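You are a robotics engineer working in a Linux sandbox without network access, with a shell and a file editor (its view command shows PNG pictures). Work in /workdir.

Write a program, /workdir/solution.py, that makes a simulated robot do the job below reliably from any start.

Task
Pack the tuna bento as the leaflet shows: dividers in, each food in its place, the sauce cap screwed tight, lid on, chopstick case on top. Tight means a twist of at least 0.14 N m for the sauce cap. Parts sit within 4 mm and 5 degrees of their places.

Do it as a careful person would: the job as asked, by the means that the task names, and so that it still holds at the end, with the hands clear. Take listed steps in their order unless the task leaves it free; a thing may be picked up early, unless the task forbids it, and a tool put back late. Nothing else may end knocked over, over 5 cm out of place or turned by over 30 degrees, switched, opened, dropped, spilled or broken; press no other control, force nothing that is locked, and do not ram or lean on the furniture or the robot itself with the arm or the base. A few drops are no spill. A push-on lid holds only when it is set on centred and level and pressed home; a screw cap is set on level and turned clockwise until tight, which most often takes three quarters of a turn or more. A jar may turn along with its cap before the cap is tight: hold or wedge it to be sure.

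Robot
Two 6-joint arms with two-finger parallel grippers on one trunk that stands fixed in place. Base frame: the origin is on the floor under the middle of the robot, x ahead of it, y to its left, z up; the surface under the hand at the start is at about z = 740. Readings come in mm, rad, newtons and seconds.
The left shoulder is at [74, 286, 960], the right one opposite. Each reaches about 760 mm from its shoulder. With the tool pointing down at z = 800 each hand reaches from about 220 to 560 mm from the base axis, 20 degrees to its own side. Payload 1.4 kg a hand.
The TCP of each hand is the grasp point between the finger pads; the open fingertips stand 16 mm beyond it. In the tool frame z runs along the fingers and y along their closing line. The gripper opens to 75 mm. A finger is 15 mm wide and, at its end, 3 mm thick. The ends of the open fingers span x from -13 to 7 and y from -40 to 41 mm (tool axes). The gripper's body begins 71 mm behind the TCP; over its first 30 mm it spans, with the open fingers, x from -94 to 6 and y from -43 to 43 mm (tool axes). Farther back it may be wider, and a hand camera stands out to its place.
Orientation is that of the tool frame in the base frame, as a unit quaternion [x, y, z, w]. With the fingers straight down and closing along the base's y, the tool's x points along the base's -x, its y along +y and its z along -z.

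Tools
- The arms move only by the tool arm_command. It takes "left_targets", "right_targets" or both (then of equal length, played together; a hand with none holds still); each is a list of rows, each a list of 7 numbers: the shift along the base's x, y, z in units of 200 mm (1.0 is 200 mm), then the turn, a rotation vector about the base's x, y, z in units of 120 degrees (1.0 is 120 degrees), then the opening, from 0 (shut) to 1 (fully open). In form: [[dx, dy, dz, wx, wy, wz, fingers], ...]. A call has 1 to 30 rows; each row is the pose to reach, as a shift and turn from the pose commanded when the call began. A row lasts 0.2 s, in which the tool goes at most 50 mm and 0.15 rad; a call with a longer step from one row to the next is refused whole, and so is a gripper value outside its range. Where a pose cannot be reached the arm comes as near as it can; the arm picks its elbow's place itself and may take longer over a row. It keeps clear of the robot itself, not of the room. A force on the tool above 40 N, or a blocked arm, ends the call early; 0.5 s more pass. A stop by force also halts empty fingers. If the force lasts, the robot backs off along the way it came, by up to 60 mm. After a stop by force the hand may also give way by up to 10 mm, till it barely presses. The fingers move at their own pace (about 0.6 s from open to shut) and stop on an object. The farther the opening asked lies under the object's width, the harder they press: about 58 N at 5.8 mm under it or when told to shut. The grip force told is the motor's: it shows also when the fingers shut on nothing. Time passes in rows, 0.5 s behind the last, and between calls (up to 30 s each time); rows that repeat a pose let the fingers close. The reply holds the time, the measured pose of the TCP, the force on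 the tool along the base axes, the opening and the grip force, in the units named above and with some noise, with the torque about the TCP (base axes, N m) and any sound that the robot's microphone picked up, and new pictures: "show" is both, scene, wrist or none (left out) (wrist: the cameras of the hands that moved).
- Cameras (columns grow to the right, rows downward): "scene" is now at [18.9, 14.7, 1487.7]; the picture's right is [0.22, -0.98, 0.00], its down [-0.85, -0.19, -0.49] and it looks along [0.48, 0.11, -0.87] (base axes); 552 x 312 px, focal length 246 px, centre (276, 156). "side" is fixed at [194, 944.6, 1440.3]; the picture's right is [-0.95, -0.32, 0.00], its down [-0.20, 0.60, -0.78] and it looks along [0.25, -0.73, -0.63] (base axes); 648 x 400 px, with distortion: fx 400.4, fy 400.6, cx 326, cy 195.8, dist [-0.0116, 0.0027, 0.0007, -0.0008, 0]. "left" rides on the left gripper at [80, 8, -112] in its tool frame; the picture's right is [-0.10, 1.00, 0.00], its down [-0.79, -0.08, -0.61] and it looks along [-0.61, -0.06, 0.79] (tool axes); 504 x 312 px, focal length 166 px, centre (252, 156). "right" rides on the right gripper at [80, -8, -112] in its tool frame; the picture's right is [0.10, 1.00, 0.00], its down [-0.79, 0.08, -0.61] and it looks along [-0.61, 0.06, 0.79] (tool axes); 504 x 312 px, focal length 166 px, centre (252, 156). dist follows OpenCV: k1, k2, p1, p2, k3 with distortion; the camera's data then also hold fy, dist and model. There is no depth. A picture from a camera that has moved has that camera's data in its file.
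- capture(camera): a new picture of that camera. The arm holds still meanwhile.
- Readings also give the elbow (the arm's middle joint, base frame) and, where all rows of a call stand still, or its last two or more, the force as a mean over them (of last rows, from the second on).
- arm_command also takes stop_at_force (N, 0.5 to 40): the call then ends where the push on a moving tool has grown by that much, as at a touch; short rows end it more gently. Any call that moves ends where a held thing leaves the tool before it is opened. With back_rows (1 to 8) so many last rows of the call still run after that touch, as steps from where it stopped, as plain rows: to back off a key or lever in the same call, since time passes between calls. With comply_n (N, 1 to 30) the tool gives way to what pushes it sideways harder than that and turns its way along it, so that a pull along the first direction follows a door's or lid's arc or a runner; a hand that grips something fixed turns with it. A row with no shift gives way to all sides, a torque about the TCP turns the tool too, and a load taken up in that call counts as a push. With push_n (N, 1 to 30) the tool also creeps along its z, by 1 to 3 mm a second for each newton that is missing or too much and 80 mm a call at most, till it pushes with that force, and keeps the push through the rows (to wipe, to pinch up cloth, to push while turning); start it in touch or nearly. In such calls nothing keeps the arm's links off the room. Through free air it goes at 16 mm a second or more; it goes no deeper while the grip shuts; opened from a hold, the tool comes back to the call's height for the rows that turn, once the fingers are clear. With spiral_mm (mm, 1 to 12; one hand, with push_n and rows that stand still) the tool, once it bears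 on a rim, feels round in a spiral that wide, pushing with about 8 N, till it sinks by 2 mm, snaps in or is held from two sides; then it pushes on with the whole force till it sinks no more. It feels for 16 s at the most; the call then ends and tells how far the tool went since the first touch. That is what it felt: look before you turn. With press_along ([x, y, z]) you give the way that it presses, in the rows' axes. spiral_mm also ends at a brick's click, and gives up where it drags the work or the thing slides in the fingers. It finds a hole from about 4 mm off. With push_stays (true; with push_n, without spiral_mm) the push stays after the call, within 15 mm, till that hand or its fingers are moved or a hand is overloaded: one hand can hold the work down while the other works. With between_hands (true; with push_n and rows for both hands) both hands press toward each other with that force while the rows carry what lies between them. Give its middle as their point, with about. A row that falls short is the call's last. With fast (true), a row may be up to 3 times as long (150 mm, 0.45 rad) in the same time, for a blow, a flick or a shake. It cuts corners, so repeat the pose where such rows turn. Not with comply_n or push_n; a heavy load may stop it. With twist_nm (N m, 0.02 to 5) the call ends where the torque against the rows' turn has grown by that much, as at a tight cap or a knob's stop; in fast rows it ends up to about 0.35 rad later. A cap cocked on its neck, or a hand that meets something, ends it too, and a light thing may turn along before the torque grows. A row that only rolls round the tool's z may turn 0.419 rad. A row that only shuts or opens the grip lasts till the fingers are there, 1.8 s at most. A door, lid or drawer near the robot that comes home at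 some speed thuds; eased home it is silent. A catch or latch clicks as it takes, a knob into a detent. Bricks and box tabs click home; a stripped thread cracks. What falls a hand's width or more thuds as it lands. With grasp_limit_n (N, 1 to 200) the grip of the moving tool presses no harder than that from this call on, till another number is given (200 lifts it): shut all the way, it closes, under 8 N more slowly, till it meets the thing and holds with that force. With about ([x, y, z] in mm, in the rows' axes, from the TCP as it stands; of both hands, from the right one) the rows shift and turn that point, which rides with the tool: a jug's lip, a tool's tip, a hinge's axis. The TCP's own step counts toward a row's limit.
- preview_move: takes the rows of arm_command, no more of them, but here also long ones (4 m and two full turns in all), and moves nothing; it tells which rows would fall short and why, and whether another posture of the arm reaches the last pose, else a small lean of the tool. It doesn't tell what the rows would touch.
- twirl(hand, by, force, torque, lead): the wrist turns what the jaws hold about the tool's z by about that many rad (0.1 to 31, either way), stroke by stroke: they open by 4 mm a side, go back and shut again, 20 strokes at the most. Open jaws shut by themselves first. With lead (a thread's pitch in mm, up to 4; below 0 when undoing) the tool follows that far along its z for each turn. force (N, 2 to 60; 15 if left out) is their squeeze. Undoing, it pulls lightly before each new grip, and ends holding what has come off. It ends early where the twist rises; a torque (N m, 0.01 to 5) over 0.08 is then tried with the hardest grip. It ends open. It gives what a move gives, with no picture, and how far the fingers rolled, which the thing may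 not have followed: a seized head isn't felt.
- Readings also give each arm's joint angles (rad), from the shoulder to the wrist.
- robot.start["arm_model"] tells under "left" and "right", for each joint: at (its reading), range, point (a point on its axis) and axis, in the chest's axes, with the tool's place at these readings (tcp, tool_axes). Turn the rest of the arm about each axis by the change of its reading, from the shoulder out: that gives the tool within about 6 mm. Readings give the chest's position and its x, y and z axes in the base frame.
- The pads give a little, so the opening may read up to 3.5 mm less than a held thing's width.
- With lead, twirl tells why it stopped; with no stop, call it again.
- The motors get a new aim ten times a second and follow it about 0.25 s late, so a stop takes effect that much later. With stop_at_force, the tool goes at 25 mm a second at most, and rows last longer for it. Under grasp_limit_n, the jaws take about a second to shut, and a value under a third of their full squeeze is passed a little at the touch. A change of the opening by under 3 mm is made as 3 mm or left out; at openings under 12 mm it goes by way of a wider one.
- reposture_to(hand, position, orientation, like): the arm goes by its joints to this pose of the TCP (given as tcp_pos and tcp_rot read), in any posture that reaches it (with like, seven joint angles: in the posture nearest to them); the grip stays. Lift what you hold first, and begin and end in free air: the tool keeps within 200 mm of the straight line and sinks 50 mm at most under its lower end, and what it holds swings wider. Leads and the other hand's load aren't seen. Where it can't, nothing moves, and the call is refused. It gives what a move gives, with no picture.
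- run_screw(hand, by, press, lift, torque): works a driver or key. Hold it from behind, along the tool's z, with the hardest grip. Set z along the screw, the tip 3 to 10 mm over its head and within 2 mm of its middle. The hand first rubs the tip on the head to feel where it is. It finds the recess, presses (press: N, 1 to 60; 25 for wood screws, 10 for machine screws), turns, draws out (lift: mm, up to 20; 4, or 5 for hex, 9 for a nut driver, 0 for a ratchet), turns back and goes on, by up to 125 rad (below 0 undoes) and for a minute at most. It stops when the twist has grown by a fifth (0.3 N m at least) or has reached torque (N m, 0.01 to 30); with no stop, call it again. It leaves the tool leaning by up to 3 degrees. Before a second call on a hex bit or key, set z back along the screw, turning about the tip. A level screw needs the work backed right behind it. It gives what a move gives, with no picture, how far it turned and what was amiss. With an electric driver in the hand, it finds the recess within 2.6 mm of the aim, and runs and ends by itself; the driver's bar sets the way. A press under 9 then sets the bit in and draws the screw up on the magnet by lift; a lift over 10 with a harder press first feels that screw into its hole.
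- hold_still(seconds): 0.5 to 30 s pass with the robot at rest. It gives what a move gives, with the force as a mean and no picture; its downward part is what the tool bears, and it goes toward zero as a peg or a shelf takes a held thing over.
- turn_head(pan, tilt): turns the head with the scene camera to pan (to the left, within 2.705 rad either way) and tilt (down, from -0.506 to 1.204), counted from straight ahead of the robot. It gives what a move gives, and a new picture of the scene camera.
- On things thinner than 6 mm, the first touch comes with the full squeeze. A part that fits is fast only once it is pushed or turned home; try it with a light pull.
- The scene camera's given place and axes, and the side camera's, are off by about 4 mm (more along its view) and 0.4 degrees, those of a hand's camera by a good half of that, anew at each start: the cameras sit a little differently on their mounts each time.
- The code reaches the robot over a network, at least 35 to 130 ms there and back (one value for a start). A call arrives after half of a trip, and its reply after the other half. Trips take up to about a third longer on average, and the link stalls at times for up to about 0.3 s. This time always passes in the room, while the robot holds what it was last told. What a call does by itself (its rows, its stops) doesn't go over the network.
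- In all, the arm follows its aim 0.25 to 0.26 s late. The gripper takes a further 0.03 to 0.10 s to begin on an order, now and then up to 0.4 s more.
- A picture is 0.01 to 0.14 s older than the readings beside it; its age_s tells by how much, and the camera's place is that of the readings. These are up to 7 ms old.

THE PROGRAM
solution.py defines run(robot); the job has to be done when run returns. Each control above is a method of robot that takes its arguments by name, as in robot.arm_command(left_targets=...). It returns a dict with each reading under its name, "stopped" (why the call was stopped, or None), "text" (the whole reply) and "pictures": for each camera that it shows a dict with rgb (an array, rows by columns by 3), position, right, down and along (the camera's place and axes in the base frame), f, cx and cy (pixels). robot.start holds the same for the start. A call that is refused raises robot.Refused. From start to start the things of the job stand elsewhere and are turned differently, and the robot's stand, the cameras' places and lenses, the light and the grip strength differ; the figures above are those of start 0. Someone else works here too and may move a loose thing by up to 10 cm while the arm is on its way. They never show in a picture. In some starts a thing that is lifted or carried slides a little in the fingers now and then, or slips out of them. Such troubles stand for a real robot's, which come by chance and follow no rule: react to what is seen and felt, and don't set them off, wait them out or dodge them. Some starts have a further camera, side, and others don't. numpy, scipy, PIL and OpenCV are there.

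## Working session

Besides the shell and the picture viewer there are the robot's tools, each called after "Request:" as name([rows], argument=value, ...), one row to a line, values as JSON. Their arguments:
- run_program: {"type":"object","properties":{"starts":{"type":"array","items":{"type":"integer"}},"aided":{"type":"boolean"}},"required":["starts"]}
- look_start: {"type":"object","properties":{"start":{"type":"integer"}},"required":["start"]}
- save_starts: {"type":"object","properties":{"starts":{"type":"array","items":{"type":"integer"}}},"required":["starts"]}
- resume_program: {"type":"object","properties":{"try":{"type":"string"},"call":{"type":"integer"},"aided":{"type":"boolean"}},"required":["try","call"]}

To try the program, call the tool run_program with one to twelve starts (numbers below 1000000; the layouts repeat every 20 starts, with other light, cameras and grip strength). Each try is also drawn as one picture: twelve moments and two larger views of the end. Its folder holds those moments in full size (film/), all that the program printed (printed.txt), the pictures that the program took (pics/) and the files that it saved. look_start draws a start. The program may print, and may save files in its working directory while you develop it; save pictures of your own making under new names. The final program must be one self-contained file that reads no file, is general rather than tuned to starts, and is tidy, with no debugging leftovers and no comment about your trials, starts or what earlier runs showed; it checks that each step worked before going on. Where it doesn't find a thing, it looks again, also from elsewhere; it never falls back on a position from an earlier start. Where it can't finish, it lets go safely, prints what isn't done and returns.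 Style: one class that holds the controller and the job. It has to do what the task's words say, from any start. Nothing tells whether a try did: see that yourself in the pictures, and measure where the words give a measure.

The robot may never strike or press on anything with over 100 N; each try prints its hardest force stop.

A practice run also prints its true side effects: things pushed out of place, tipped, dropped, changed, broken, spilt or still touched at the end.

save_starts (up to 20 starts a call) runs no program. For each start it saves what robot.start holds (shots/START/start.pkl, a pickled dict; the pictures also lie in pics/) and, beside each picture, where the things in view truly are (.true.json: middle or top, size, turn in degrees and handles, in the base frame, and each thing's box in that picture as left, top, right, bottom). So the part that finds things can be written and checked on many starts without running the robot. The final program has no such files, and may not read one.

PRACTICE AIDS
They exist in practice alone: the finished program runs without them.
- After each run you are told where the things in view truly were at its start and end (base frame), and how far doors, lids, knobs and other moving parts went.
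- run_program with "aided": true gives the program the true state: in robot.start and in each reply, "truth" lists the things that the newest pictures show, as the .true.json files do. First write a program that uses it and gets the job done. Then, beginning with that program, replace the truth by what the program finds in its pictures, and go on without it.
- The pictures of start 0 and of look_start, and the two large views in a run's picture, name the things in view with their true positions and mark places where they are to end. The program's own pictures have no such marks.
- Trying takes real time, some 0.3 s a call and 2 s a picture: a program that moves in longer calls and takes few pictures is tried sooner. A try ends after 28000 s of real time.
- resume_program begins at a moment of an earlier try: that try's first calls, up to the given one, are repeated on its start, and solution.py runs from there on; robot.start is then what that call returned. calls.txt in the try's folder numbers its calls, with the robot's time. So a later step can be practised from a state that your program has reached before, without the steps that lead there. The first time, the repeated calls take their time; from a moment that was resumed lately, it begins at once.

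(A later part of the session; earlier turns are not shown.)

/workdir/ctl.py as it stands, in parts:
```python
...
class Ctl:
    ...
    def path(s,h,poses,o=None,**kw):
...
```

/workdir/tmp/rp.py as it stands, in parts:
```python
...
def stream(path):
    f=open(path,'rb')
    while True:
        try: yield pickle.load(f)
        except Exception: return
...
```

Request:
run_program(starts=[100,104,105,121,126,132,135,207,227,243,262,288], aided=true)

```text
start 100: the program ran to its end; ended at 1996 s after 1187 calls; force stops 0; side effects: none; picture: runs/047_start100/film.png
truly, at the start (base frame, mm): bento box middle [547.0, 22.0, 775.0], turned -180.0 degrees; long divider middle [393.0, 70.0, 767.0], turned -90.0 degrees; bento lid middle [427.0, 489.0, 761.0], turned -2.0 degrees; short divider middle [355.0, 70.0, 767.0], turned -90.0 degrees; short divider middle [317.0, 70.0, 767.0], turned -90.0 degrees; rice ball middle [645.0, -111.0, 754.0], turned 19.0 degrees; omelette slice middle [560.0, -255.0, 761.0], turned -90.0 degrees; cucumber roll middle [280.0, -327.0, 758.0], turned -169.0 degrees; rice ball middle [650.0, -187.0, 755.0], turned 32.0 degrees; omelette slice middle [502.0, -339.0, 761.0], turned 98.0 degrees; cucumber roll middle [364.0, -145.0, 762.0], turned 75.0 degrees; seared tuna slice middle [410.0, -252.0, 758.0], turned -47.0 degrees; seared tuna slice middle [480.0, -215.0, 758.0], turned -90.0 degrees; seared tuna slice middle [560.0, -315.0, 758.0], turned -20.0 degrees; bean cup middle [575.0, -388.0, 757.0], turned -12.0 degrees; ginger cup middle [327.0, -72.0, 763.0], turned -1.0 degrees
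truly, at the end (base frame, mm): bento box middle [504.0, 265.0, 777.0], turned -91.0 degrees; long divider middle [505.0, 265.0, 777.0], turned -91.0 degrees; bento lid middle [505.0, 264.0, 810.0], turned 89.0 degrees; short divider middle [506.0, 305.0, 777.0], turned -1.0 degrees; short divider middle [504.0, 225.0, 777.0], turned 0.0 degrees; rice ball middle [548.0, 362.0, 774.0], turned 89.0 degrees; omelette slice middle [546.0, 201.0, 771.0], turned 90.0 degrees; cucumber roll middle [461.0, 328.0, 772.0], turned -150.0 degrees; rice ball middle [548.0, 325.0, 774.0], turned -91.0 degrees; omelette slice middle [547.0, 166.0, 771.0], turned 90.0 degrees; cucumber roll middle [463.0, 364.0, 772.0], turned 149.0 degrees; seared tuna slice middle [547.0, 287.0, 768.0], turned -91.0 degrees; seared tuna slice middle [547.0, 242.0, 768.0], turned 90.0 degrees; seared tuna slice middle [548.0, 265.0, 768.0], turned 90.0 degrees; bean cup middle [461.0, 284.0, 773.0], turned 150.0 degrees; ginger cup middle [461.0, 247.0, 773.0], turned 11.0 degrees
[1187] t=1996 done case  real 2194 cpu 91

start 104: the program ran to its end; ended at 1540 s after 801 calls; force stops 0; side effects: none; picture: runs/047_start104/film.png
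truly, at the start (base frame, mm): bento box middle [470.0, 20.0, 777.0], turned -90.0 degrees; long divider middle [343.0, 20.0, 767.0], turned -90.0 degrees; bento lid middle [344.0, 408.0, 761.0], turned 9.0 degrees; short divider middle [305.0, 20.0, 767.0], turned -90.0 degrees; short divider middle [267.0, 20.0, 767.0], turned -90.0 degrees; rice ball middle [601.0, -179.0, 754.0], turned 128.0 degrees; omelette slice middle [410.0, -382.0, 761.0], turned -42.0 degrees; cucumber roll middle [224.0, -105.0, 757.0], turned -155.0 degrees; rice ball middle [589.0, -266.0, 760.0], turned 82.0 degrees; omelette slice middle [541.0, -374.0, 761.0], turned 114.0 degrees; cucumber roll middle [271.0, -264.0, 762.0], turned 25.0 degrees; seared tuna slice middle [292.0, -363.0, 758.0], turned 40.0 degrees; seared tuna slice middle [430.0, -265.0, 758.0], turned -90.0 degrees; seared tuna slice middle [514.0, -289.0, 758.0], turned 47.0 degrees; bean cup middle [258.0, -167.0, 763.0], turned 153.0 degrees; ginger cup middle [340.0, -152.0, 763.0], turned 27.0 degrees
truly, at the end (base frame, mm): bento box middle [459.0, 273.0, 777.0], turned -90.0 degrees; long divider middle [459.0, 274.0, 777.0], turned -90.0 degrees; bento lid middle [389.0, 589.0, 751.0], turned 0.0 degrees; short divider middle [460.0, 314.0, 777.0], turned 0.0 degrees; short divider middle [459.0, 233.0, 777.0], turned 0.0 degrees; rice ball middle [501.0, 370.0, 774.0], turned 90.0 degrees; omelette slice middle [502.0, 212.0, 771.0], turned -89.0 degrees; cucumber roll middle [224.0, -105.0, 757.0], turned -156.0 degrees; rice ball middle [577.0, -229.0, 764.0], turned 90.0 degrees; omelette slice middle [503.0, 176.0, 771.0], turned -90.0 degrees; cucumber roll middle [271.0, -264.0, 762.0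], turned 25.0 degrees; seared tuna slice middle [502.0, 297.0, 768.0], turned 90.0 degrees; seared tuna slice middle [502.0, 250.0, 768.0], turned 90.0 degrees; seared tuna slice middle [502.0, 275.0, 768.0], turned -90.0 degrees; bean cup middle [258.0, -167.0, 763.0], turned 153.0 degrees; ginger cup middle [340.0, -152.0, 763.0], turned 27.0 degrees
[801] t=1540 done omelette KeyError: 'too many sweeps' real 1360 cpu 81

start 105: the program ran to its end; ended at 2087 s after 1202 calls; force stops 0; side effects: none; picture: runs/047_start105/film.png
truly, at the start (base frame, mm): bento box middle [636.0, 55.0, 775.0], turned -81.0 degrees; long divider middle [443.0, 70.0, 767.0], turned -90.0 degrees; bento lid middle [483.0, 439.0, 761.0], turned 9.0 degrees; short divider middle [405.0, 70.0, 767.0], turned -90.0 degrees; short divider middle [367.0, 70.0, 767.0], turned -90.0 degrees; rice ball middle [610.0, -161.0, 764.0], turned 117.0 degrees; omelette slice middle [637.0, -243.0, 761.0], turned -17.0 degrees; cucumber roll middle [367.0, -297.0, 762.0], turned 114.0 degrees; rice ball middle [687.0, -306.0, 760.0], turned 68.0 degrees; omelette slice middle [610.0, -315.0, 761.0], turned -90.0 degrees; cucumber roll middle [645.0, -381.0, 758.0], turned 115.0 degrees; seared tuna slice middle [373.0, -55.0, 758.0], turned -73.0 degrees; seared tuna slice middle [530.0, -215.0, 758.0], turned -90.0 degrees; seared tuna slice middle [531.0, -306.0, 758.0], turned -148.0 degrees; bean cup middle [487.0, -108.0, 763.0], turned -155.0 degrees; ginger cup middle [437.0, -385.0, 758.0], turned 140.0 degrees
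truly, at the end (base frame, mm): bento box middle [494.0, 357.0, 777.0], turned -90.0 degrees; long divider middle [494.0, 357.0, 777.0], turned -90.0 degrees; bento lid middle [493.0, 357.0, 810.0], turned 90.0 degrees; short divider middle [495.0, 398.0, 777.0], turned 0.0 degrees; short divider middle [494.0, 317.0, 777.0], turned 0.0 degrees; rice ball middle [539.0, 453.0, 774.0], turned 90.0 degrees; omelette slice middle [537.0, 293.0, 771.0], turned -90.0 degrees; cucumber roll middle [452.0, 454.0, 772.0], turned -155.0 degrees; rice ball middle [537.0, 421.0, 774.0], turned -90.0 degrees; omelette slice middle [536.0, 256.0, 771.0], turned 89.0 degrees; cucumber roll middle [452.0, 422.0, 772.0], turned 19.0 degrees; seared tuna slice middle [537.0, 380.0, 768.0], turned -90.0 degrees; seared tuna slice middle [537.0, 332.0, 768.0], turned -90.0 degrees; seared tuna slice middle [535.0, 358.0, 768.0], turned 90.0 degrees; bean cup middle [451.0, 375.0, 773.0], turned -155.0 degrees; ginger cup middle [451.0, 338.0, 773.0], turned 46.0 degrees
[1202] t=2087 done case  real 2263 cpu 109

start 121: the program ran to its end; ended at 1899 s after 1182 calls; force stops 0; side effects: none; picture: runs/047_start121/film.png
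truly, at the start (base frame, mm): bento box middle [482.0, 255.0, 777.0], turned 80.0 degrees; long divider middle [343.0, 170.0, 767.0], turned -90.0 degrees; bento lid middle [364.0, 567.0, 761.0], turned -178.0 degrees; short divider middle [305.0, 170.0, 767.0], turned -90.0 degrees; short divider middle [267.0, 170.0, 767.0], turned -90.0 degrees; rice ball middle [608.0, -26.0, 754.0], turned 62.0 degrees; omelette slice middle [510.0, -155.0, 761.0], turned -90.0 degrees; cucumber roll middle [329.0, -116.0, 762.0], turned -41.0 degrees; rice ball middle [589.0, -168.0, 754.0], turned 172.0 degrees; omelette slice middle [396.0, -182.0, 761.0], turned -70.0 degrees; cucumber roll middle [460.0, -284.0, 757.0], turned 36.0 degrees; seared tuna slice middle [306.0, -287.0, 753.0], turned 54.0 degrees; seared tuna slice middle [430.0, -115.0, 758.0], turned -90.0 degrees; seared tuna slice middle [456.0, -175.0, 758.0], turned -3.0 degrees; bean cup middle [322.0, -199.0, 763.0], turned -81.0 degrees; ginger cup middle [280.0, -23.0, 763.0], turned -59.0 degrees
truly, at the end (base frame, mm): bento box middle [455.0, 306.0, 777.0], turned 90.0 degrees; long divider middle [455.0, 306.0, 777.0], turned -90.0 degrees; bento lid middle [455.0, 306.0, 810.0], turned -90.0 degrees; short divider middle [455.0, 347.0, 777.0], turned 0.0 degrees; short divider middle [455.0, 265.0, 777.0], turned 0.0 degrees; rice ball middle [412.0, 208.0, 774.0], turned 90.0 degrees; omelette slice middle [413.0, 405.0, 771.0], turned -90.0 degrees; cucumber roll middle [498.0, 206.0, 772.0], turned 152.0 degrees; rice ball middle [411.0, 243.0, 774.0], turned -90.0 degrees; omelette slice middle [412.0, 370.0, 771.0], turned -89.0 degrees; cucumber roll middle [498.0, 243.0, 772.0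], turned -126.0 degrees; seared tuna slice middle [413.0, 331.0, 768.0], turned 90.0 degrees; seared tuna slice middle [413.0, 282.0, 768.0], turned -90.0 degrees; seared tuna slice middle [412.0, 306.0, 768.0], turned -90.0 degrees; bean cup middle [499.0, 290.0, 773.0], turned -130.0 degrees; ginger cup middle [498.0, 325.0, 773.0], turned 167.0 degrees
[1182] t=1899 done case  real 1998 cpu 87

start 126: the program ran to its end; ended at 493 s after 249 calls; force stops 0; side effects: none; picture: runs/047_start126/film.png
truly, at the start (base frame, mm): bento box middle [565.0, 139.0, 777.0], turned -91.0 degrees; long divider middle [438.0, 140.0, 767.0], turned -91.0 degrees; bento lid middle [603.0, 518.0, 761.0], turned 32.0 degrees; short divider middle [400.0, 140.0, 767.0], turned -91.0 degrees; short divider middle [362.0, 141.0, 767.0], turned -91.0 degrees; rice ball middle [677.0, -285.0, 760.0], turned -68.0 degrees; omelette slice middle [496.0, -279.0, 761.0], turned -54.0 degrees; cucumber roll middle [488.0, -116.0, 762.0], turned -118.0 degrees; rice ball middle [694.0, 53.0, 754.0], turned 68.0 degrees; omelette slice middle [603.0, -273.0, 761.0], turned 148.0 degrees; cucumber roll middle [309.0, -259.0, 755.0], turned 85.0 degrees; seared tuna slice middle [501.0, -53.0, 758.0], turned -125.0 degrees; seared tuna slice middle [614.0, -195.0, 758.0], turned 66.0 degrees; seared tuna slice middle [546.0, -171.0, 758.0], turned -4.0 degrees; bean cup middle [358.0, -192.0, 763.0], turned -67.0 degrees; ginger cup middle [400.0, -262.0, 763.0], turned -169.0 degrees
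truly, at the end (base frame, mm): bento box middle [468.0, 424.0, 777.0], turned -76.0 degrees; long divider middle [469.0, 424.0, 777.0], turned -76.0 degrees; bento lid middle [418.0, 721.0, 751.0], turned 90.0 degrees; short divider middle [407.0, 142.0, 776.0], turned -90.0 degrees; short divider middle [479.0, 386.0, 777.0], turned 14.0 degrees; rice ball middle [678.0, -285.0, 760.0], turned -68.0 degrees; omelette slice middle [497.0, -279.0, 761.0], turned -54.0 degrees; cucumber roll middle [488.0, -116.0, 762.0], turned -118.0 degrees; rice ball middle [694.0, 53.0, 754.0], turned 68.0 degrees; omelette slice middle [603.0, -273.0, 761.0], turned 148.0 degrees; cucumber roll middle [309.0, -259.0, 755.0], turned 85.0 degrees; seared tuna slice middle [501.0, -53.0, 758.0], turned -125.0 degrees; seared tuna slice middle [614.0, -195.0, 758.0], turned 66.0 degrees; seared tuna slice middle [546.0, -171.0, 758.0], turned -4.0 degrees; bean cup middle [358.0, -192.0, 763.0], turned -67.0 degrees; ginger cup middle [400.0, -262.0, 763.0], turned -169.0 degrees
[249] t=493 done box RuntimeError: placing the short divider did not succeed real 552 cpu 94

start 132: the program ran to its end; ended at 2179 s after 1298 calls; force stops 0; side effects: none; picture: runs/047_start132/film.png
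truly, at the start (base frame, mm): bento box middle [570.0, 120.0, 777.0], turned -90.0 degrees; long divider middle [443.0, 120.0, 767.0], turned -90.0 degrees; bento lid middle [555.0, 468.0, 761.0], turned 12.0 degrees; short divider middle [405.0, 120.0, 767.0], turned -90.0 degrees; short divider middle [367.0, 120.0, 767.0], turned -90.0 degrees; rice ball middle [685.0, -145.0, 760.0], turned -133.0 degrees; omelette slice middle [597.0, -209.0, 761.0], turned 122.0 degrees; cucumber roll middle [325.0, 71.0, 757.0], turned 162.0 degrees; rice ball middle [686.0, -312.0, 754.0], turned -4.0 degrees; omelette slice middle [653.0, -246.0, 761.0], turned -180.0 degrees; cucumber roll middle [450.0, -139.0, 762.0], turned -90.0 degrees; seared tuna slice middle [356.0, -44.0, 758.0], turned -120.0 degrees; seared tuna slice middle [500.0, -194.0, 758.0], turned 51.0 degrees; seared tuna slice middle [507.0, -300.0, 758.0], turned 5.0 degrees; bean cup middle [452.0, -302.0, 763.0], turned -126.0 degrees; ginger cup middle [520.0, -86.0, 763.0], turned -64.0 degrees
truly, at the end (base frame, mm): bento box middle [470.0, 403.0, 777.0], turned -75.0 degrees; long divider middle [471.0, 403.0, 777.0], turned -75.0 degrees; bento lid middle [471.0, 402.0, 810.0], turned -75.0 degrees; short divider middle [461.0, 442.0, 777.0], turned 15.0 degrees; short divider middle [481.0, 364.0, 777.0], turned 15.0 degrees; rice ball middle [485.0, 508.0, 774.0], turned -76.0 degrees; omelette slice middle [528.0, 352.0, 771.0], turned 105.0 degrees; cucumber roll middle [406.0, 486.0, 772.0], turned 134.0 degrees; rice ball middle [496.0, 476.0, 774.0], turned -75.0 degrees; omelette slice middle [537.0, 319.0, 771.0], turned 105.0 degrees; cucumber roll middle [412.0, 453.0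, 772.0], turned -105.0 degrees; seared tuna slice middle [507.0, 438.0, 768.0], turned -75.0 degrees; seared tuna slice middle [519.0, 388.0, 768.0], turned -75.0 degrees; seared tuna slice middle [510.0, 413.0, 768.0], turned 105.0 degrees; bean cup middle [424.0, 410.0, 773.0], turned -126.0 degrees; ginger cup middle [434.0, 374.0, 773.0], turned -113.0 degrees
[1298] t=2179 done case  real 2365 cpu 97

start 135: the program ran to its end; ended at 2126 s after 1212 calls; force stops 0; side effects: none; picture: runs/047_start135/film.png
truly, at the start (base frame, mm): bento box middle [570.0, 170.0, 777.0], turned -90.0 degrees; long divider middle [443.0, 170.0, 767.0], turned -90.0 degrees; bento lid middle [532.0, 579.0, 761.0], turned -32.0 degrees; short divider middle [405.0, 170.0, 767.0], turned -90.0 degrees; short divider middle [367.0, 170.0, 767.0], turned -90.0 degrees; rice ball middle [710.0, 12.0, 754.0], turned -135.0 degrees; omelette slice middle [593.0, -149.0, 761.0], turned -170.0 degrees; cucumber roll middle [649.0, -283.0, 757.0], turned -47.0 degrees; rice ball middle [648.0, -96.0, 764.0], turned -79.0 degrees; omelette slice middle [646.0, -177.0, 761.0], turned -81.0 degrees; cucumber roll middle [370.0, -213.0, 762.0], turned -108.0 degrees; seared tuna slice middle [452.0, -145.0, 758.0], turned 156.0 degrees; seared tuna slice middle [530.0, -115.0, 758.0], turned -90.0 degrees; seared tuna slice middle [555.0, -233.0, 758.0], turned -143.0 degrees; bean cup middle [368.0, -38.0, 763.0], turned -59.0 degrees; ginger cup middle [495.0, -288.0, 757.0], turned 17.0 degrees
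truly, at the end (base frame, mm): bento box middle [484.0, 450.0, 777.0], turned -60.0 degrees; long divider middle [485.0, 450.0, 777.0], turned -60.0 degrees; bento lid middle [484.0, 450.0, 810.0], turned -60.0 degrees; short divider middle [464.0, 485.0, 777.0], turned 30.0 degrees; short divider middle [505.0, 415.0, 777.0], turned 30.0 degrees; rice ball middle [471.0, 557.0, 774.0], turned -60.0 degrees; omelette slice middle [553.0, 417.0, 771.0], turned 120.0 degrees; cucumber roll middle [415.0, 483.0, 772.0], turned -119.0 degrees; rice ball middle [490.0, 525.0, 774.0], turned 120.0 degrees; omelette slice middle [569.0, 387.0, 771.0], turned 120.0 degrees; cucumber roll middle [399.0, 514.0, 772.0], turned -166.0 degrees; seared tuna slice middle [510.0, 492.0, 768.0], turned 121.0 degrees; seared tuna slice middle [533.0, 450.0, 768.0], turned -60.0 degrees; seared tuna slice middle [520.0, 470.0, 768.0], turned 120.0 degrees; bean cup middle [439.0, 445.0, 773.0], turned -28.0 degrees; ginger cup middle [456.0, 412.0, 773.0], turned -27.0 degrees
[1212] t=2126 done case  real 2334 cpu 116

start 207: the program ran to its end; ended at 1046 s after 600 calls; force stops 0; side effects: bento tuna0 broken; picture: runs/047_start207/film.png
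truly, at the start (base frame, mm): bento box middle [541.0, 205.0, 777.0], turned 71.0 degrees; long divider middle [386.0, 221.0, 767.0], turned -89.0 degrees; bento lid middle [442.0, 655.0, 761.0], turned -97.0 degrees; short divider middle [348.0, 221.0, 767.0], turned -89.0 degrees; short divider middle [310.0, 220.0, 767.0], turned -89.0 degrees; rice ball middle [538.0, -6.0, 764.0], turned 19.0 degrees; omelette slice middle [490.0, -179.0, 761.0], turned -167.0 degrees; cucumber roll middle [328.0, -101.0, 762.0], turned 112.0 degrees; rice ball middle [644.0, 12.0, 755.0], turned -162.0 degrees; omelette slice middle [440.0, -184.0, 761.0], turned 24.0 degrees; cucumber roll middle [294.0, -26.0, 762.0], turned 102.0 degrees; seared tuna slice middle [401.0, -62.0, 758.0], turned -88.0 degrees; seared tuna slice middle [469.0, -58.0, 758.0], turned -69.0 degrees; seared tuna slice middle [478.0, -122.0, 758.0], turned -89.0 degrees; bean cup middle [596.0, -231.0, 758.0], turned -122.0 degrees; ginger cup middle [373.0, -214.0, 763.0], turned 157.0 degrees
truly, at the end (base frame, mm): bento box middle [541.0, 205.0, 777.0], turned 71.0 degrees; long divider middle [386.0, 221.0, 767.0], turned -89.0 degrees; bento lid middle [442.0, 655.0, 761.0], turned -97.0 degrees; short divider middle [348.0, 221.0, 767.0], turned -89.0 degrees; short divider middle [310.0, 220.0, 767.0], turned -89.0 degrees; rice ball middle [538.0, -6.0, 764.0], turned 19.0 degrees; omelette slice middle [489.0, -180.0, 761.0], turned -169.0 degrees; cucumber roll middle [328.0, -103.0, 762.0], turned 104.0 degrees; rice ball middle [644.0, 12.0, 755.0], turned -162.0 degrees; omelette slice middle [439.0, -180.0, 761.0], turned 25.0 degrees; cucumber roll middle [294.0, -26.0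, 762.0], turned 102.0 degrees; seared tuna slice middle [400.0, -60.0, 758.0], turned -88.0 degrees; seared tuna slice middle [470.0, -58.0, 758.0], turned -69.0 degrees; seared tuna slice middle [474.0, -122.0, 758.0], turned -90.0 degrees; bean cup middle [596.0, -233.0, 757.0], turned -121.0 degrees; ginger cup middle [373.0, -214.0, 763.0], turned 157.0 degrees
[600] t=1046 done survey  real 1259 cpu 23

start 227: the program ran to its end; ended at 941 s after 511 calls; force stops 0; side effects: bento roll0 broken; picture: runs/047_start227/film.png
truly, at the start (base frame, mm): bento box middle [541.0, 205.0, 777.0], turned 71.0 degrees; long divider middle [386.0, 221.0, 767.0], turned -89.0 degrees; bento lid middle [442.0, 655.0, 761.0], turned -97.0 degrees; short divider middle [348.0, 221.0, 767.0], turned -89.0 degrees; short divider middle [310.0, 220.0, 767.0], turned -89.0 degrees; rice ball middle [538.0, -6.0, 764.0], turned 19.0 degrees; omelette slice middle [490.0, -179.0, 761.0], turned -167.0 degrees; cucumber roll middle [328.0, -101.0, 762.0], turned 112.0 degrees; rice ball middle [644.0, 12.0, 755.0], turned -162.0 degrees; omelette slice middle [440.0, -184.0, 761.0], turned 24.0 degrees; cucumber roll middle [294.0, -26.0, 762.0], turned 102.0 degrees; seared tuna slice middle [401.0, -62.0, 758.0], turned -88.0 degrees; seared tuna slice middle [469.0, -58.0, 758.0], turned -69.0 degrees; seared tuna slice middle [478.0, -122.0, 758.0], turned -89.0 degrees; bean cup middle [596.0, -231.0, 758.0], turned -122.0 degrees; ginger cup middle [373.0, -214.0, 763.0], turned 157.0 degrees
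truly, at the end (base frame, mm): bento box middle [541.0, 205.0, 777.0], turned 71.0 degrees; long divider middle [386.0, 221.0, 767.0], turned -89.0 degrees; bento lid middle [442.0, 655.0, 761.0], turned -97.0 degrees; short divider middle [348.0, 221.0, 767.0], turned -89.0 degrees; short divider middle [310.0, 220.0, 767.0], turned -89.0 degrees; rice ball middle [538.0, -6.0, 764.0], turned 19.0 degrees; omelette slice middle [488.0, -172.0, 761.0], turned -166.0 degrees; cucumber roll middle [329.0, -100.0, 762.0], turned 105.0 degrees; rice ball middle [644.0, 12.0, 755.0], turned -162.0 degrees; omelette slice middle [439.0, -184.0, 761.0], turned 25.0 degrees; cucumber roll middle [294.0, -26.0, 762.0], turned 102.0 degrees; seared tuna slice middle [408.0, 12.0, 758.0], turned -90.0 degrees; seared tuna slice middle [469.0, -59.0, 758.0], turned -69.0 degrees; seared tuna slice middle [475.0, -122.0, 758.0], turned -90.0 degrees; bean cup middle [596.0, -233.0, 757.0], turned -121.0 degrees; ginger cup middle [373.0, -214.0, 763.0], turned 157.0 degrees
[511] t=941 done survey  real 1142 cpu 22

start 243: the program ran to its end; ended at 1368 s after 786 calls; force stops 0; side effects: bento tuna0 broken; picture: runs/047_start243/film.png
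truly, at the start (base frame, mm): bento box middle [562.0, 216.0, 777.0], turned -90.0 degrees; long divider middle [435.0, 217.0, 767.0], turned -90.0 degrees; bento lid middle [524.0, 598.0, 761.0], turned 168.0 degrees; short divider middle [397.0, 218.0, 767.0], turned -90.0 degrees; short divider middle [359.0, 218.0, 767.0], turned -90.0 degrees; rice ball middle [689.0, -12.0, 755.0], turned -10.0 degrees; omelette slice middle [615.0, -102.0, 761.0], turned -64.0 degrees; cucumber roll middle [338.0, -105.0, 762.0], turned -167.0 degrees; rice ball middle [636.0, -213.0, 764.0], turned 129.0 degrees; omelette slice middle [560.0, -201.0, 761.0], turned 59.0 degrees; cucumber roll middle [447.0, -34.0, 762.0], turned 105.0 degrees; seared tuna slice middle [399.0, -112.0, 758.0], turned -176.0 degrees; seared tuna slice middle [519.0, -68.0, 758.0], turned -90.0 degrees; seared tuna slice middle [504.0, -127.0, 758.0], turned 145.0 degrees; bean cup middle [360.0, 77.0, 763.0], turned -26.0 degrees; ginger cup middle [390.0, -193.0, 763.0], turned 129.0 degrees
truly, at the end (base frame, mm): bento box middle [562.0, 217.0, 777.0], turned -90.0 degrees; long divider middle [435.0, 218.0, 767.0], turned -90.0 degrees; bento lid middle [524.0, 598.0, 761.0], turned 168.0 degrees; short divider middle [397.0, 218.0, 767.0], turned -90.0 degrees; short divider middle [359.0, 218.0, 767.0], turned -90.0 degrees; rice ball middle [689.0, -12.0, 755.0], turned -10.0 degrees; omelette slice middle [617.0, -103.0, 761.0], turned -64.0 degrees; cucumber roll middle [338.0, -105.0, 762.0], turned -167.0 degrees; rice ball middle [636.0, -213.0, 764.0], turned 129.0 degrees; omelette slice middle [563.0, -202.0, 761.0], turned 60.0 degrees; cucumber roll middle [443.0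, -32.0, 762.0], turned 104.0 degrees; seared tuna slice middle [400.0, -119.0, 758.0], turned -176.0 degrees; seared tuna slice middle [520.0, -68.0, 758.0], turned -91.0 degrees; seared tuna slice middle [503.0, -129.0, 758.0], turned 146.0 degrees; bean cup middle [351.0, 76.0, 763.0], turned -31.0 degrees; ginger cup middle [388.0, -198.0, 763.0], turned 126.0 degrees
[786] t=1368 done survey  real 1925 cpu 23

start 262: the program ran to its end; ended at 915 s after 522 calls; force stops 0; side effects: bento tuna2 broken; picture: runs/047_start262/film.png
truly, at the start (base frame, mm): bento box middle [511.0, 63.0, 775.0], turned 166.0 degrees; long divider middle [343.0, 20.0, 767.0], turned -90.0 degrees; bento lid middle [440.0, 440.0, 761.0], turned 128.0 degrees; short divider middle [305.0, 20.0, 767.0], turned -90.0 degrees; short divider middle [267.0, 20.0, 767.0], turned -90.0 degrees; rice ball middle [586.0, -246.0, 754.0], turned -179.0 degrees; omelette slice middle [506.0, -267.0, 761.0], turned -69.0 degrees; cucumber roll middle [288.0, -438.0, 756.0], turned 46.0 degrees; rice ball middle [502.0, -103.0, 764.0], turned -106.0 degrees; omelette slice middle [540.0, -323.0, 761.0], turned -22.0 degrees; cucumber roll middle [419.0, -438.0, 756.0], turned -163.0 degrees; seared tuna slice middle [252.0, -195.0, 758.0], turned 42.0 degrees; seared tuna slice middle [388.0, -266.0, 758.0], turned 99.0 degrees; seared tuna slice middle [415.0, -386.0, 758.0], turned 88.0 degrees; bean cup middle [275.0, -375.0, 763.0], turned -39.0 degrees; ginger cup middle [352.0, -336.0, 763.0], turned -116.0 degrees
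truly, at the end (base frame, mm): bento box middle [511.0, 63.0, 775.0], turned 166.0 degrees; long divider middle [343.0, 20.0, 767.0], turned -90.0 degrees; bento lid middle [440.0, 440.0, 761.0], turned 128.0 degrees; short divider middle [305.0, 20.0, 767.0], turned -90.0 degrees; short divider middle [267.0, 20.0, 767.0], turned -90.0 degrees; rice ball middle [586.0, -246.0, 754.0], turned -179.0 degrees; omelette slice middle [507.0, -266.0, 761.0], turned -69.0 degrees; cucumber roll middle [289.0, -436.0, 752.0], turned 45.0 degrees; rice ball middle [502.0, -103.0, 764.0], turned -106.0 degrees; omelette slice middle [538.0, -323.0, 761.0], turned -22.0 degrees; cucumber roll middle [420.0, -436.0, 752.0], turned -165.0 degrees; seared tuna slice middle [252.0, -195.0, 758.0], turned 42.0 degrees; seared tuna slice middle [386.0, -266.0, 758.0], turned 100.0 degrees; seared tuna slice middle [415.0, -386.0, 758.0], turned 88.0 degrees; bean cup middle [271.0, -372.0, 763.0], turned -44.0 degrees; ginger cup middle [432.0, -339.0, 763.0], turned -113.0 degrees
[522] t=915 done survey  real 1059 cpu 22

start 288: the program ran to its end; ended at 1181 s after 691 calls; force stops 0; side effects: bento tuna1 broken; bento tuna2 broken; picture: runs/047_start288/film.png
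truly, at the start (base frame, mm): bento box middle [614.0, 114.0, 775.0], turned -171.0 degrees; long divider middle [443.0, 120.0, 767.0], turned -90.0 degrees; bento lid middle [503.0, 538.0, 761.0], turned 150.0 degrees; short divider middle [405.0, 120.0, 767.0], turned -90.0 degrees; short divider middle [367.0, 120.0, 767.0], turned -90.0 degrees; rice ball middle [701.0, -94.0, 754.0], turned 81.0 degrees; omelette slice middle [610.0, -205.0, 761.0], turned -90.0 degrees; cucumber roll middle [356.0, -77.0, 762.0], turned -100.0 degrees; rice ball middle [704.0, -297.0, 754.0], turned 11.0 degrees; omelette slice middle [579.0, -286.0, 761.0], turned 30.0 degrees; cucumber roll middle [380.0, -11.0, 762.0], turned -110.0 degrees; seared tuna slice middle [444.0, -332.0, 754.0], turned 123.0 degrees; seared tuna slice middle [550.0, -157.0, 758.0], turned 51.0 degrees; seared tuna slice middle [526.0, -294.0, 758.0], turned 21.0 degrees; bean cup middle [532.0, -59.0, 763.0], turned -96.0 degrees; ginger cup middle [321.0, 9.0, 757.0], turned -8.0 degrees
truly, at the end (base frame, mm): bento box middle [615.0, 114.0, 775.0], turned -171.0 degrees; long divider middle [443.0, 120.0, 767.0], turned -90.0 degrees; bento lid middle [503.0, 538.0, 761.0], turned 150.0 degrees; short divider middle [405.0, 120.0, 767.0], turned -90.0 degrees; short divider middle [367.0, 120.0, 767.0], turned -90.0 degrees; rice ball middle [701.0, -94.0, 754.0], turned 81.0 degrees; omelette slice middle [610.0, -209.0, 761.0], turned -90.0 degrees; cucumber roll middle [362.0, -81.0, 762.0], turned -106.0 degrees; rice ball middle [704.0, -297.0, 754.0], turned 11.0 degrees; omelette slice middle [574.0, -282.0, 761.0], turned 34.0 degrees; cucumber roll middle [374.0, -15.0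, 762.0], turned -106.0 degrees; seared tuna slice middle [444.0, -336.0, 753.0], turned 115.0 degrees; seared tuna slice middle [549.0, -160.0, 758.0], turned 51.0 degrees; seared tuna slice middle [527.0, -293.0, 758.0], turned 23.0 degrees; bean cup middle [522.0, -51.0, 763.0], turned -91.0 degrees; ginger cup middle [323.0, 9.0, 753.0], turned -10.0 degrees
[691] t=1181 done survey  real 1597 cpu 24
```

```bash
cd /workdir; for d in runs/047_start2*; do echo == $d; grep GRIP $d/log.txt | cut -c1-200; done; cat sb.sh
```

```text
== runs/047_start207
GRIP 1.2 tuna 44.0 w [42.2 42.8 44.1] F [1.4 2.2 2.9 4.9 5.3] dent 0.3 
GRIP 1.2 omelette 42.0 w [36.5 39.  40.7] F [0.6 1.5 3.2 6.5 7.7] dent 1.8 0:39.5/7.7
GRIP 1.2 roll 32.0 w [27.  29.3 30.4] F [0.5 1.3 2.1 4.7 5.5] dent 0.3 
GRIP 1.2 tuna 44.0 w [39.9 42.4 43.7] F [ 0.7  1.9  2.9  5.3 18.4] dent 0.8 5:41.0/18.4
GRIP 1.2 omelette 26.0 w [23.9 24.7 25.5] F [1.1 2.4 3.5 6.2 6.8] dent 0.6 
GRIP 1.2 tuna 22.0 w [17.1 17.5 19. ] F [1.5 2.7 5.4 6.1 6.3] dent 0.8 
== runs/047_start227
GRIP 2 tuna 44.0 w [41.9 42.9 43.8] F [1.1 2.  2.6 5.1 6. ] dent -0.3 
GRIP 2 omelette 42.0 w [38.1 40.2 41.4] F [ 1.3  1.9  3.2  7.  18.7] dent 0.7 17:38.4/14.9 20:38.7/18.7
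GRIP 2 roll 32.0 w [22.2 26.6 30.1] F [ 1.   1.9  2.5 12.8 21.3] dent 3.3 11:25.6/21.3 17:24.2/12.5 22:22.9/10.9 33:22.2/11.4 35:23.0/7.7 36:22.7/18.0
GRIP 2 tuna 44.0 w [39.4 42.5 44. ] F [1.  1.9 3.2 5.8 6.2] dent 1.0 
GRIP 2 omelette 26.0 w [22.1 22.9 25.8] F [1.6 2.9 4.7 6.4 6.7] dent 2.3 
== runs/047_start243
GRIP 1.2 tuna 44.0 w [39.  41.1 43.5] F [0.6 1.3 2.5 6.2 6.5] dent 2.1 
GRIP 1.2 omelette 42.0 w [37.5 40.  41.7] F [ 0.2  1.4  3.2  6.4 18.9] dent 1.5 8:39.9/18.9 19:37.5/16.8
GRIP 1.2 roll 32.0 w [25.5 29.1 30.3] F [ 0.4  1.   1.6  4.7 15.5] dent 0.6 31:25.5/15.5
GRIP 1.2 ginger cup 35.0 w [33.6 33.9 34.2] F [0.6 1.6 5.  5.8 6. ] dent 0.7 
GRIP 1.2 tuna 44.0 w [36.9 39.5 43.5] F [ 0.6  1.8  3.2  6.2 16.6] dent 4.3 9:38.4/16.6
GRIP 1.2 omelette 26.0 w [24.  24.6 25.5] F [1.2 2.4 4.2 5.6 6. ] dent 0.4 
GRIP 1.2 bean cup 35.0 w [30.3 31.5 33. ] F [0.6 1.2 2.7 5.5 6.3] dent 1.4 
GRIP 1.2 tuna 22.0 w [19.8 20.4 21.9] F [0.8 2.5 5.  5.7 6.2] dent 0.4 
== runs/047_start262
GRIP 2 tuna 44.0 w [40.  42.6 43.4] F [0.8 1.9 3.2 6.1 7.7] dent 0.7 3:41.4/7.7
GRIP 2 omelette 42.0 w [38.9 40.5 41.4] F [ 1.2  2.8  4.   7.2 20.2] dent 0.2 13:39.8/7.8 33:38.9/20.2
GRIP 2 tuna 22.0 w [17.4 17.9 19.9] F [1.7 2.9 6.  6.5 7. ] dent 2.5 
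GRIP 2 omelette 26.0 w [23.9 24.8 25.8] F [ 0.8  3.2  5.5  7.1 18.6] dent 0.3 1:24.1/18.6 38:23.9/18.6
GRIP 2 bean cup 35.0 w [29.7 31.1 33.7] F [ 0.8  2.7  5.3  6.7 22.3] dent 2.3 29:29.7/22.3
== runs/047_start288
GRIP 1.2 tuna 44.0 w [37.4 40.9 43.6] F [ 0.8  1.3  2.2  6.6 14.8] dent 3.2 33:37.4/14.8
GRIP 1.2 omelette 42.0 w [39.6 41.1 42.5] F [1.  2.1 3.5 5.9 7.8] dent 0.3 22:39.6/7.8
GRIP 1.2 roll 32.0 w [25.6 29.1 30.4] F [0.5 0.9 1.4 3.2 3.3] dent 1.0 
GRIP 1.2 tuna 22.0 w [17.6 18.4 20.9] F [1.3 2.4 4.5 5.9 5.9] dent 2.3 
GRIP 1.2 omelette 26.0 w [22.3 22.9 25.6] F [0.7 2.7 4.2 5.9 5.9] dent 2.2 
GRIP 1.2 roll 32.0 w [26.8 29.4 30.8] F [0.2 1.1 1.4 3.1 3.8] dent -0.2 
GRIP 1.2 bean cup 35.0 w [31.1 32.2 33.5] F [0.  1.5 3.1 5.7 6.2] dent 1.1 
#!/bin/bash
# sb.sh RUN [starts] : phases, setbacks, misplacements
for d in runs/$1_start*; do n=${d##*start}; if [ -n "$2" ] && [[ ! " $2 " =~ " $n " ]]; then continue; fi
echo "--- $n: $(grep '] t=.*=====' $d/log.txt | sed 's/ t=[0-9]* ===== /:/; s/\[//; s/\]//' | tr '\n' ' ')"
grep -v '^  \|^Trace\|^$\|^During\|state saved\|=====' $d/log.txt | awk '/^\[/{n=$1} /^[a-z][a-z ]*: /&&!/^head/{print n,$0} / OFF |REFUSED|heard|stopped.:|out of reach|table views/{print}' | sed 's/ t=[0-9.]*//; s/  */ /g; s/placing the //' | cut -c1-150; done
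```

```bash
cd /workdir && cat > tmp/g4.py <<'E'
import sys,glob; sys.path.insert(0,'tmp')
from rp import stream
import numpy as np
for a in sys.argv[1:]:
    d='runs/'+a.replace('_','_start'); seq=[]; t0=0; prevw={}; print('==',a)
    def flush():
        if len(seq)>5:
            S=np.array(seq); soft=27<np.median(S[:4,0])<31.; k=.9 if soft else 3.2; t=S[:,0]+np.minimum(S[:,1],7)/k; 
            ev=[]; i=2
            base=np.max(t[:3])
            lev=[np.percentile(t[i:i+4],70) for i in range(len(t))]
            for i in range(1,len(t)-2):
                if np.percentile(t[max(i-4,0):i],60)-np.max(t[i+1:i+4])>.9 and t[i]<np.percentile(t[max(i-4,0):i],60)-.5 and (not ev or i>ev[-1][0]+2): ev.append((i,np.percentile(t[max(i-4,0):i],60)-np.median(t[i+1:i+5])))
            print(' W %.1f n %d'%(base,len(t)),' '.join('[%d: -%.1f prev %.1f/%.1f this %.1f/%.1f dt %.1f from %.1f]'%(i,e,*S[i-1,:2],*S[i,:4]) for i,e in ev))
        seq.clear()
    for n,name,kw,r in stream(d+'/calls.pkl'):
        for h in('left','right'):
            rows=np.array(kw.get(h+'_targets',[]))
            if len(rows) and abs(rows[:,:6]).max()>1e-4: flush()
            if len(rows) and rows[-1,6]==0 and 'grasp_limit_n' in kw: seq.append((r[h+'_width'],r[h+'_grip_force'],r['t']-t0,prevw[h]))
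            if h+'_width' in r: prevw[h]=r[h+'_width']
        t0=r.get('t',t0)
    flush()
E
python tmp/g4.py 047_207 047_243 047_288 047_227 047_262 046_287 046_207 | cut -c1-330
```

```text
== 047_207
 W 44.7 n 40 
 W 41.7 n 40 [18: -1.4 prev 40.7/0.9 this 36.5/5.4 dt 2.6 from 53.6]
 W 32.3 n 40 
 W 43.9 n 40 
 W 26.4 n 40 
 W 19.6 n 40 
== 047_243
 W 44.0 n 40 [3: -1.0 prev 42.9/2.5 this 40.8/6.5 dt 2.3 from 51.0]
 W 41.9 n 40 
 W 32.2 n 40 [35: -1.1 prev 27.0/4.4 this 30.0/0.7 dt 2.0 from 42.0]
 W 35.7 n 40 
 W 44.1 n 40 [3: -2.0 prev 42.9/3.7 this 39.9/4.1 dt 2.5 from 54.0] [8: -1.0 prev 39.3/3.1 this 40.2/3.2 dt 2.2 from 55.5] [23: -1.3 prev 40.2/2.5 this 36.9/4.1 dt 2.5 from 51.0]
 W 26.4 n 40 
 W 33.8 n 40 
 W 22.4 n 40 
== 047_288
 W 44.1 n 40 [3: -1.7 prev 42.8/2.5 this 39.4/1.4 dt 2.3 from 50.9]
 W 42.8 n 40 
 W 31.1 n 40 
 W 21.8 n 40 [12: -1.3 prev 20.5/1.9 this 18.5/5.9 dt 2.6 from 31.7]
 W 26.3 n 40 [8: -1.2 prev 25.2/1.7 this 23.6/5.0 dt 2.6 from 37.1]
 W 31.2 n 40 
 W 33.9 n 40 
== 047_227
 W 43.7 n 40 
 W 42.3 n 40 
 W 32.3 n 40 [18: -2.0 prev 24.2/12.5 this 26.7/1.9 dt 2.2 from 41.3] [37: -2.7 prev 22.7/18.0 this 25.0/2.3 dt 2.3 from 40.6]
 W 43.7 n 40 [32: -1.5 prev 43.4/2.2 this 41.0/6.2 dt 2.3 from 52.3]
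 W 26.4 n 40 [9: -1.2 prev 25.3/2.5 this 23.8/5.9 dt 2.4 from 33.3]
== 047_262
 W 44.1 n 40 
 W 42.0 n 40 
 W 21.9 n 40 [2: -1.6 prev 19.9/6.1 this 19.0/6.0 dt 2.3 from 30.0]
 W 26.7 n 40 
 W 34.4 n 40 [5: -1.2 prev 32.8/5.3 this 31.2/6.7 dt 2.7 from 43.7]
== 046_287
 W 44.1 n 70 
 W 42.0 n 70 
 W 32.0 n 70 [15: -5.2 prev 30.0/9.7 this 30.2/1.2 dt 2.3 from 51.8] [27: -2.9 prev 27.7/10.1 this 30.0/1.0 dt 2.3 from 51.8] [37: -4.3 prev 28.0/5.2 this 30.0/1.7 dt 2.2 from 51.8] [40: -2.1 prev 30.0/1.2 this 30.2/1.0 dt 2.3 from 51.8]
 W 44.0 n 70 
 W 42.0 n 70 
 W 43.9 n 70 
 W 47.6 n 70 
== 046_207
 W 43.9 n 64 [60: -1.4 prev 41.0/10.7 this 40.7/20.9 dt 2.3 from 63.8]
 W 42.0 n 70 
 W 35.5 n 7 
 W 43.9 n 20 [16: -1.4 prev 42.9/3.2 this 41.0/10.5 dt 2.2 from 63.8]
 W 41.8 n 70 
 W 43.8 n 70 [51: -1.1 prev 42.6/3.3 this 39.9/0.3 dt 2.9 from 63.5]
 W 47.9 n 70 
```

```bash
cd /workdir && ./sb.sh 047 "104 126" | cut -c1-220 | head -80; wc -l src/*
```

```text
--- 104: 0:survey 57:box 125:dividers 236:fan 238:tuna 424:omelette 524:rice 
[35] table views
[263] tuna: the tuna is not where it was
[582] arm_command {'stopped': 'stopped in row 6 (right hand): the held thing left the tool; the commanded pose is now the measured one'}
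[582] rice ball: the rice ball slipped out of the fingers
[599] table views
[642] table views
[674] rice ball: the rice ball is not to be found
[675] table views
[702] table views
[735] rice ball: the rice ball is not to be found
[736] table views
[762] table views
[801] rice ball: the rice ball is not to be found
[801] table views
--- 126: 0:survey 57:box 142:dividers 
[34] table views
[213] arm_command {'stopped': 'stopped in row 6 (left hand): the held thing left the tool; the commanded pose is now the measured one'}
[213] short divider: the short divider slipped out of the fingers
[221] table views
    75 src/00_head.py
   106 src/05_arm.py
   159 src/10_shapes.py
   290 src/15_vision.py
    55 src/16_room.py
    81 src/17_match.py
    91 src/18_grips.py
   174 src/20_class.py
   170 src/25_track.py
   267 src/27_find.py
   137 src/30_plan.py
   387 src/35_hands.py
   581 src/40_job.py
     4 src/90_run.py
  2577 total
```

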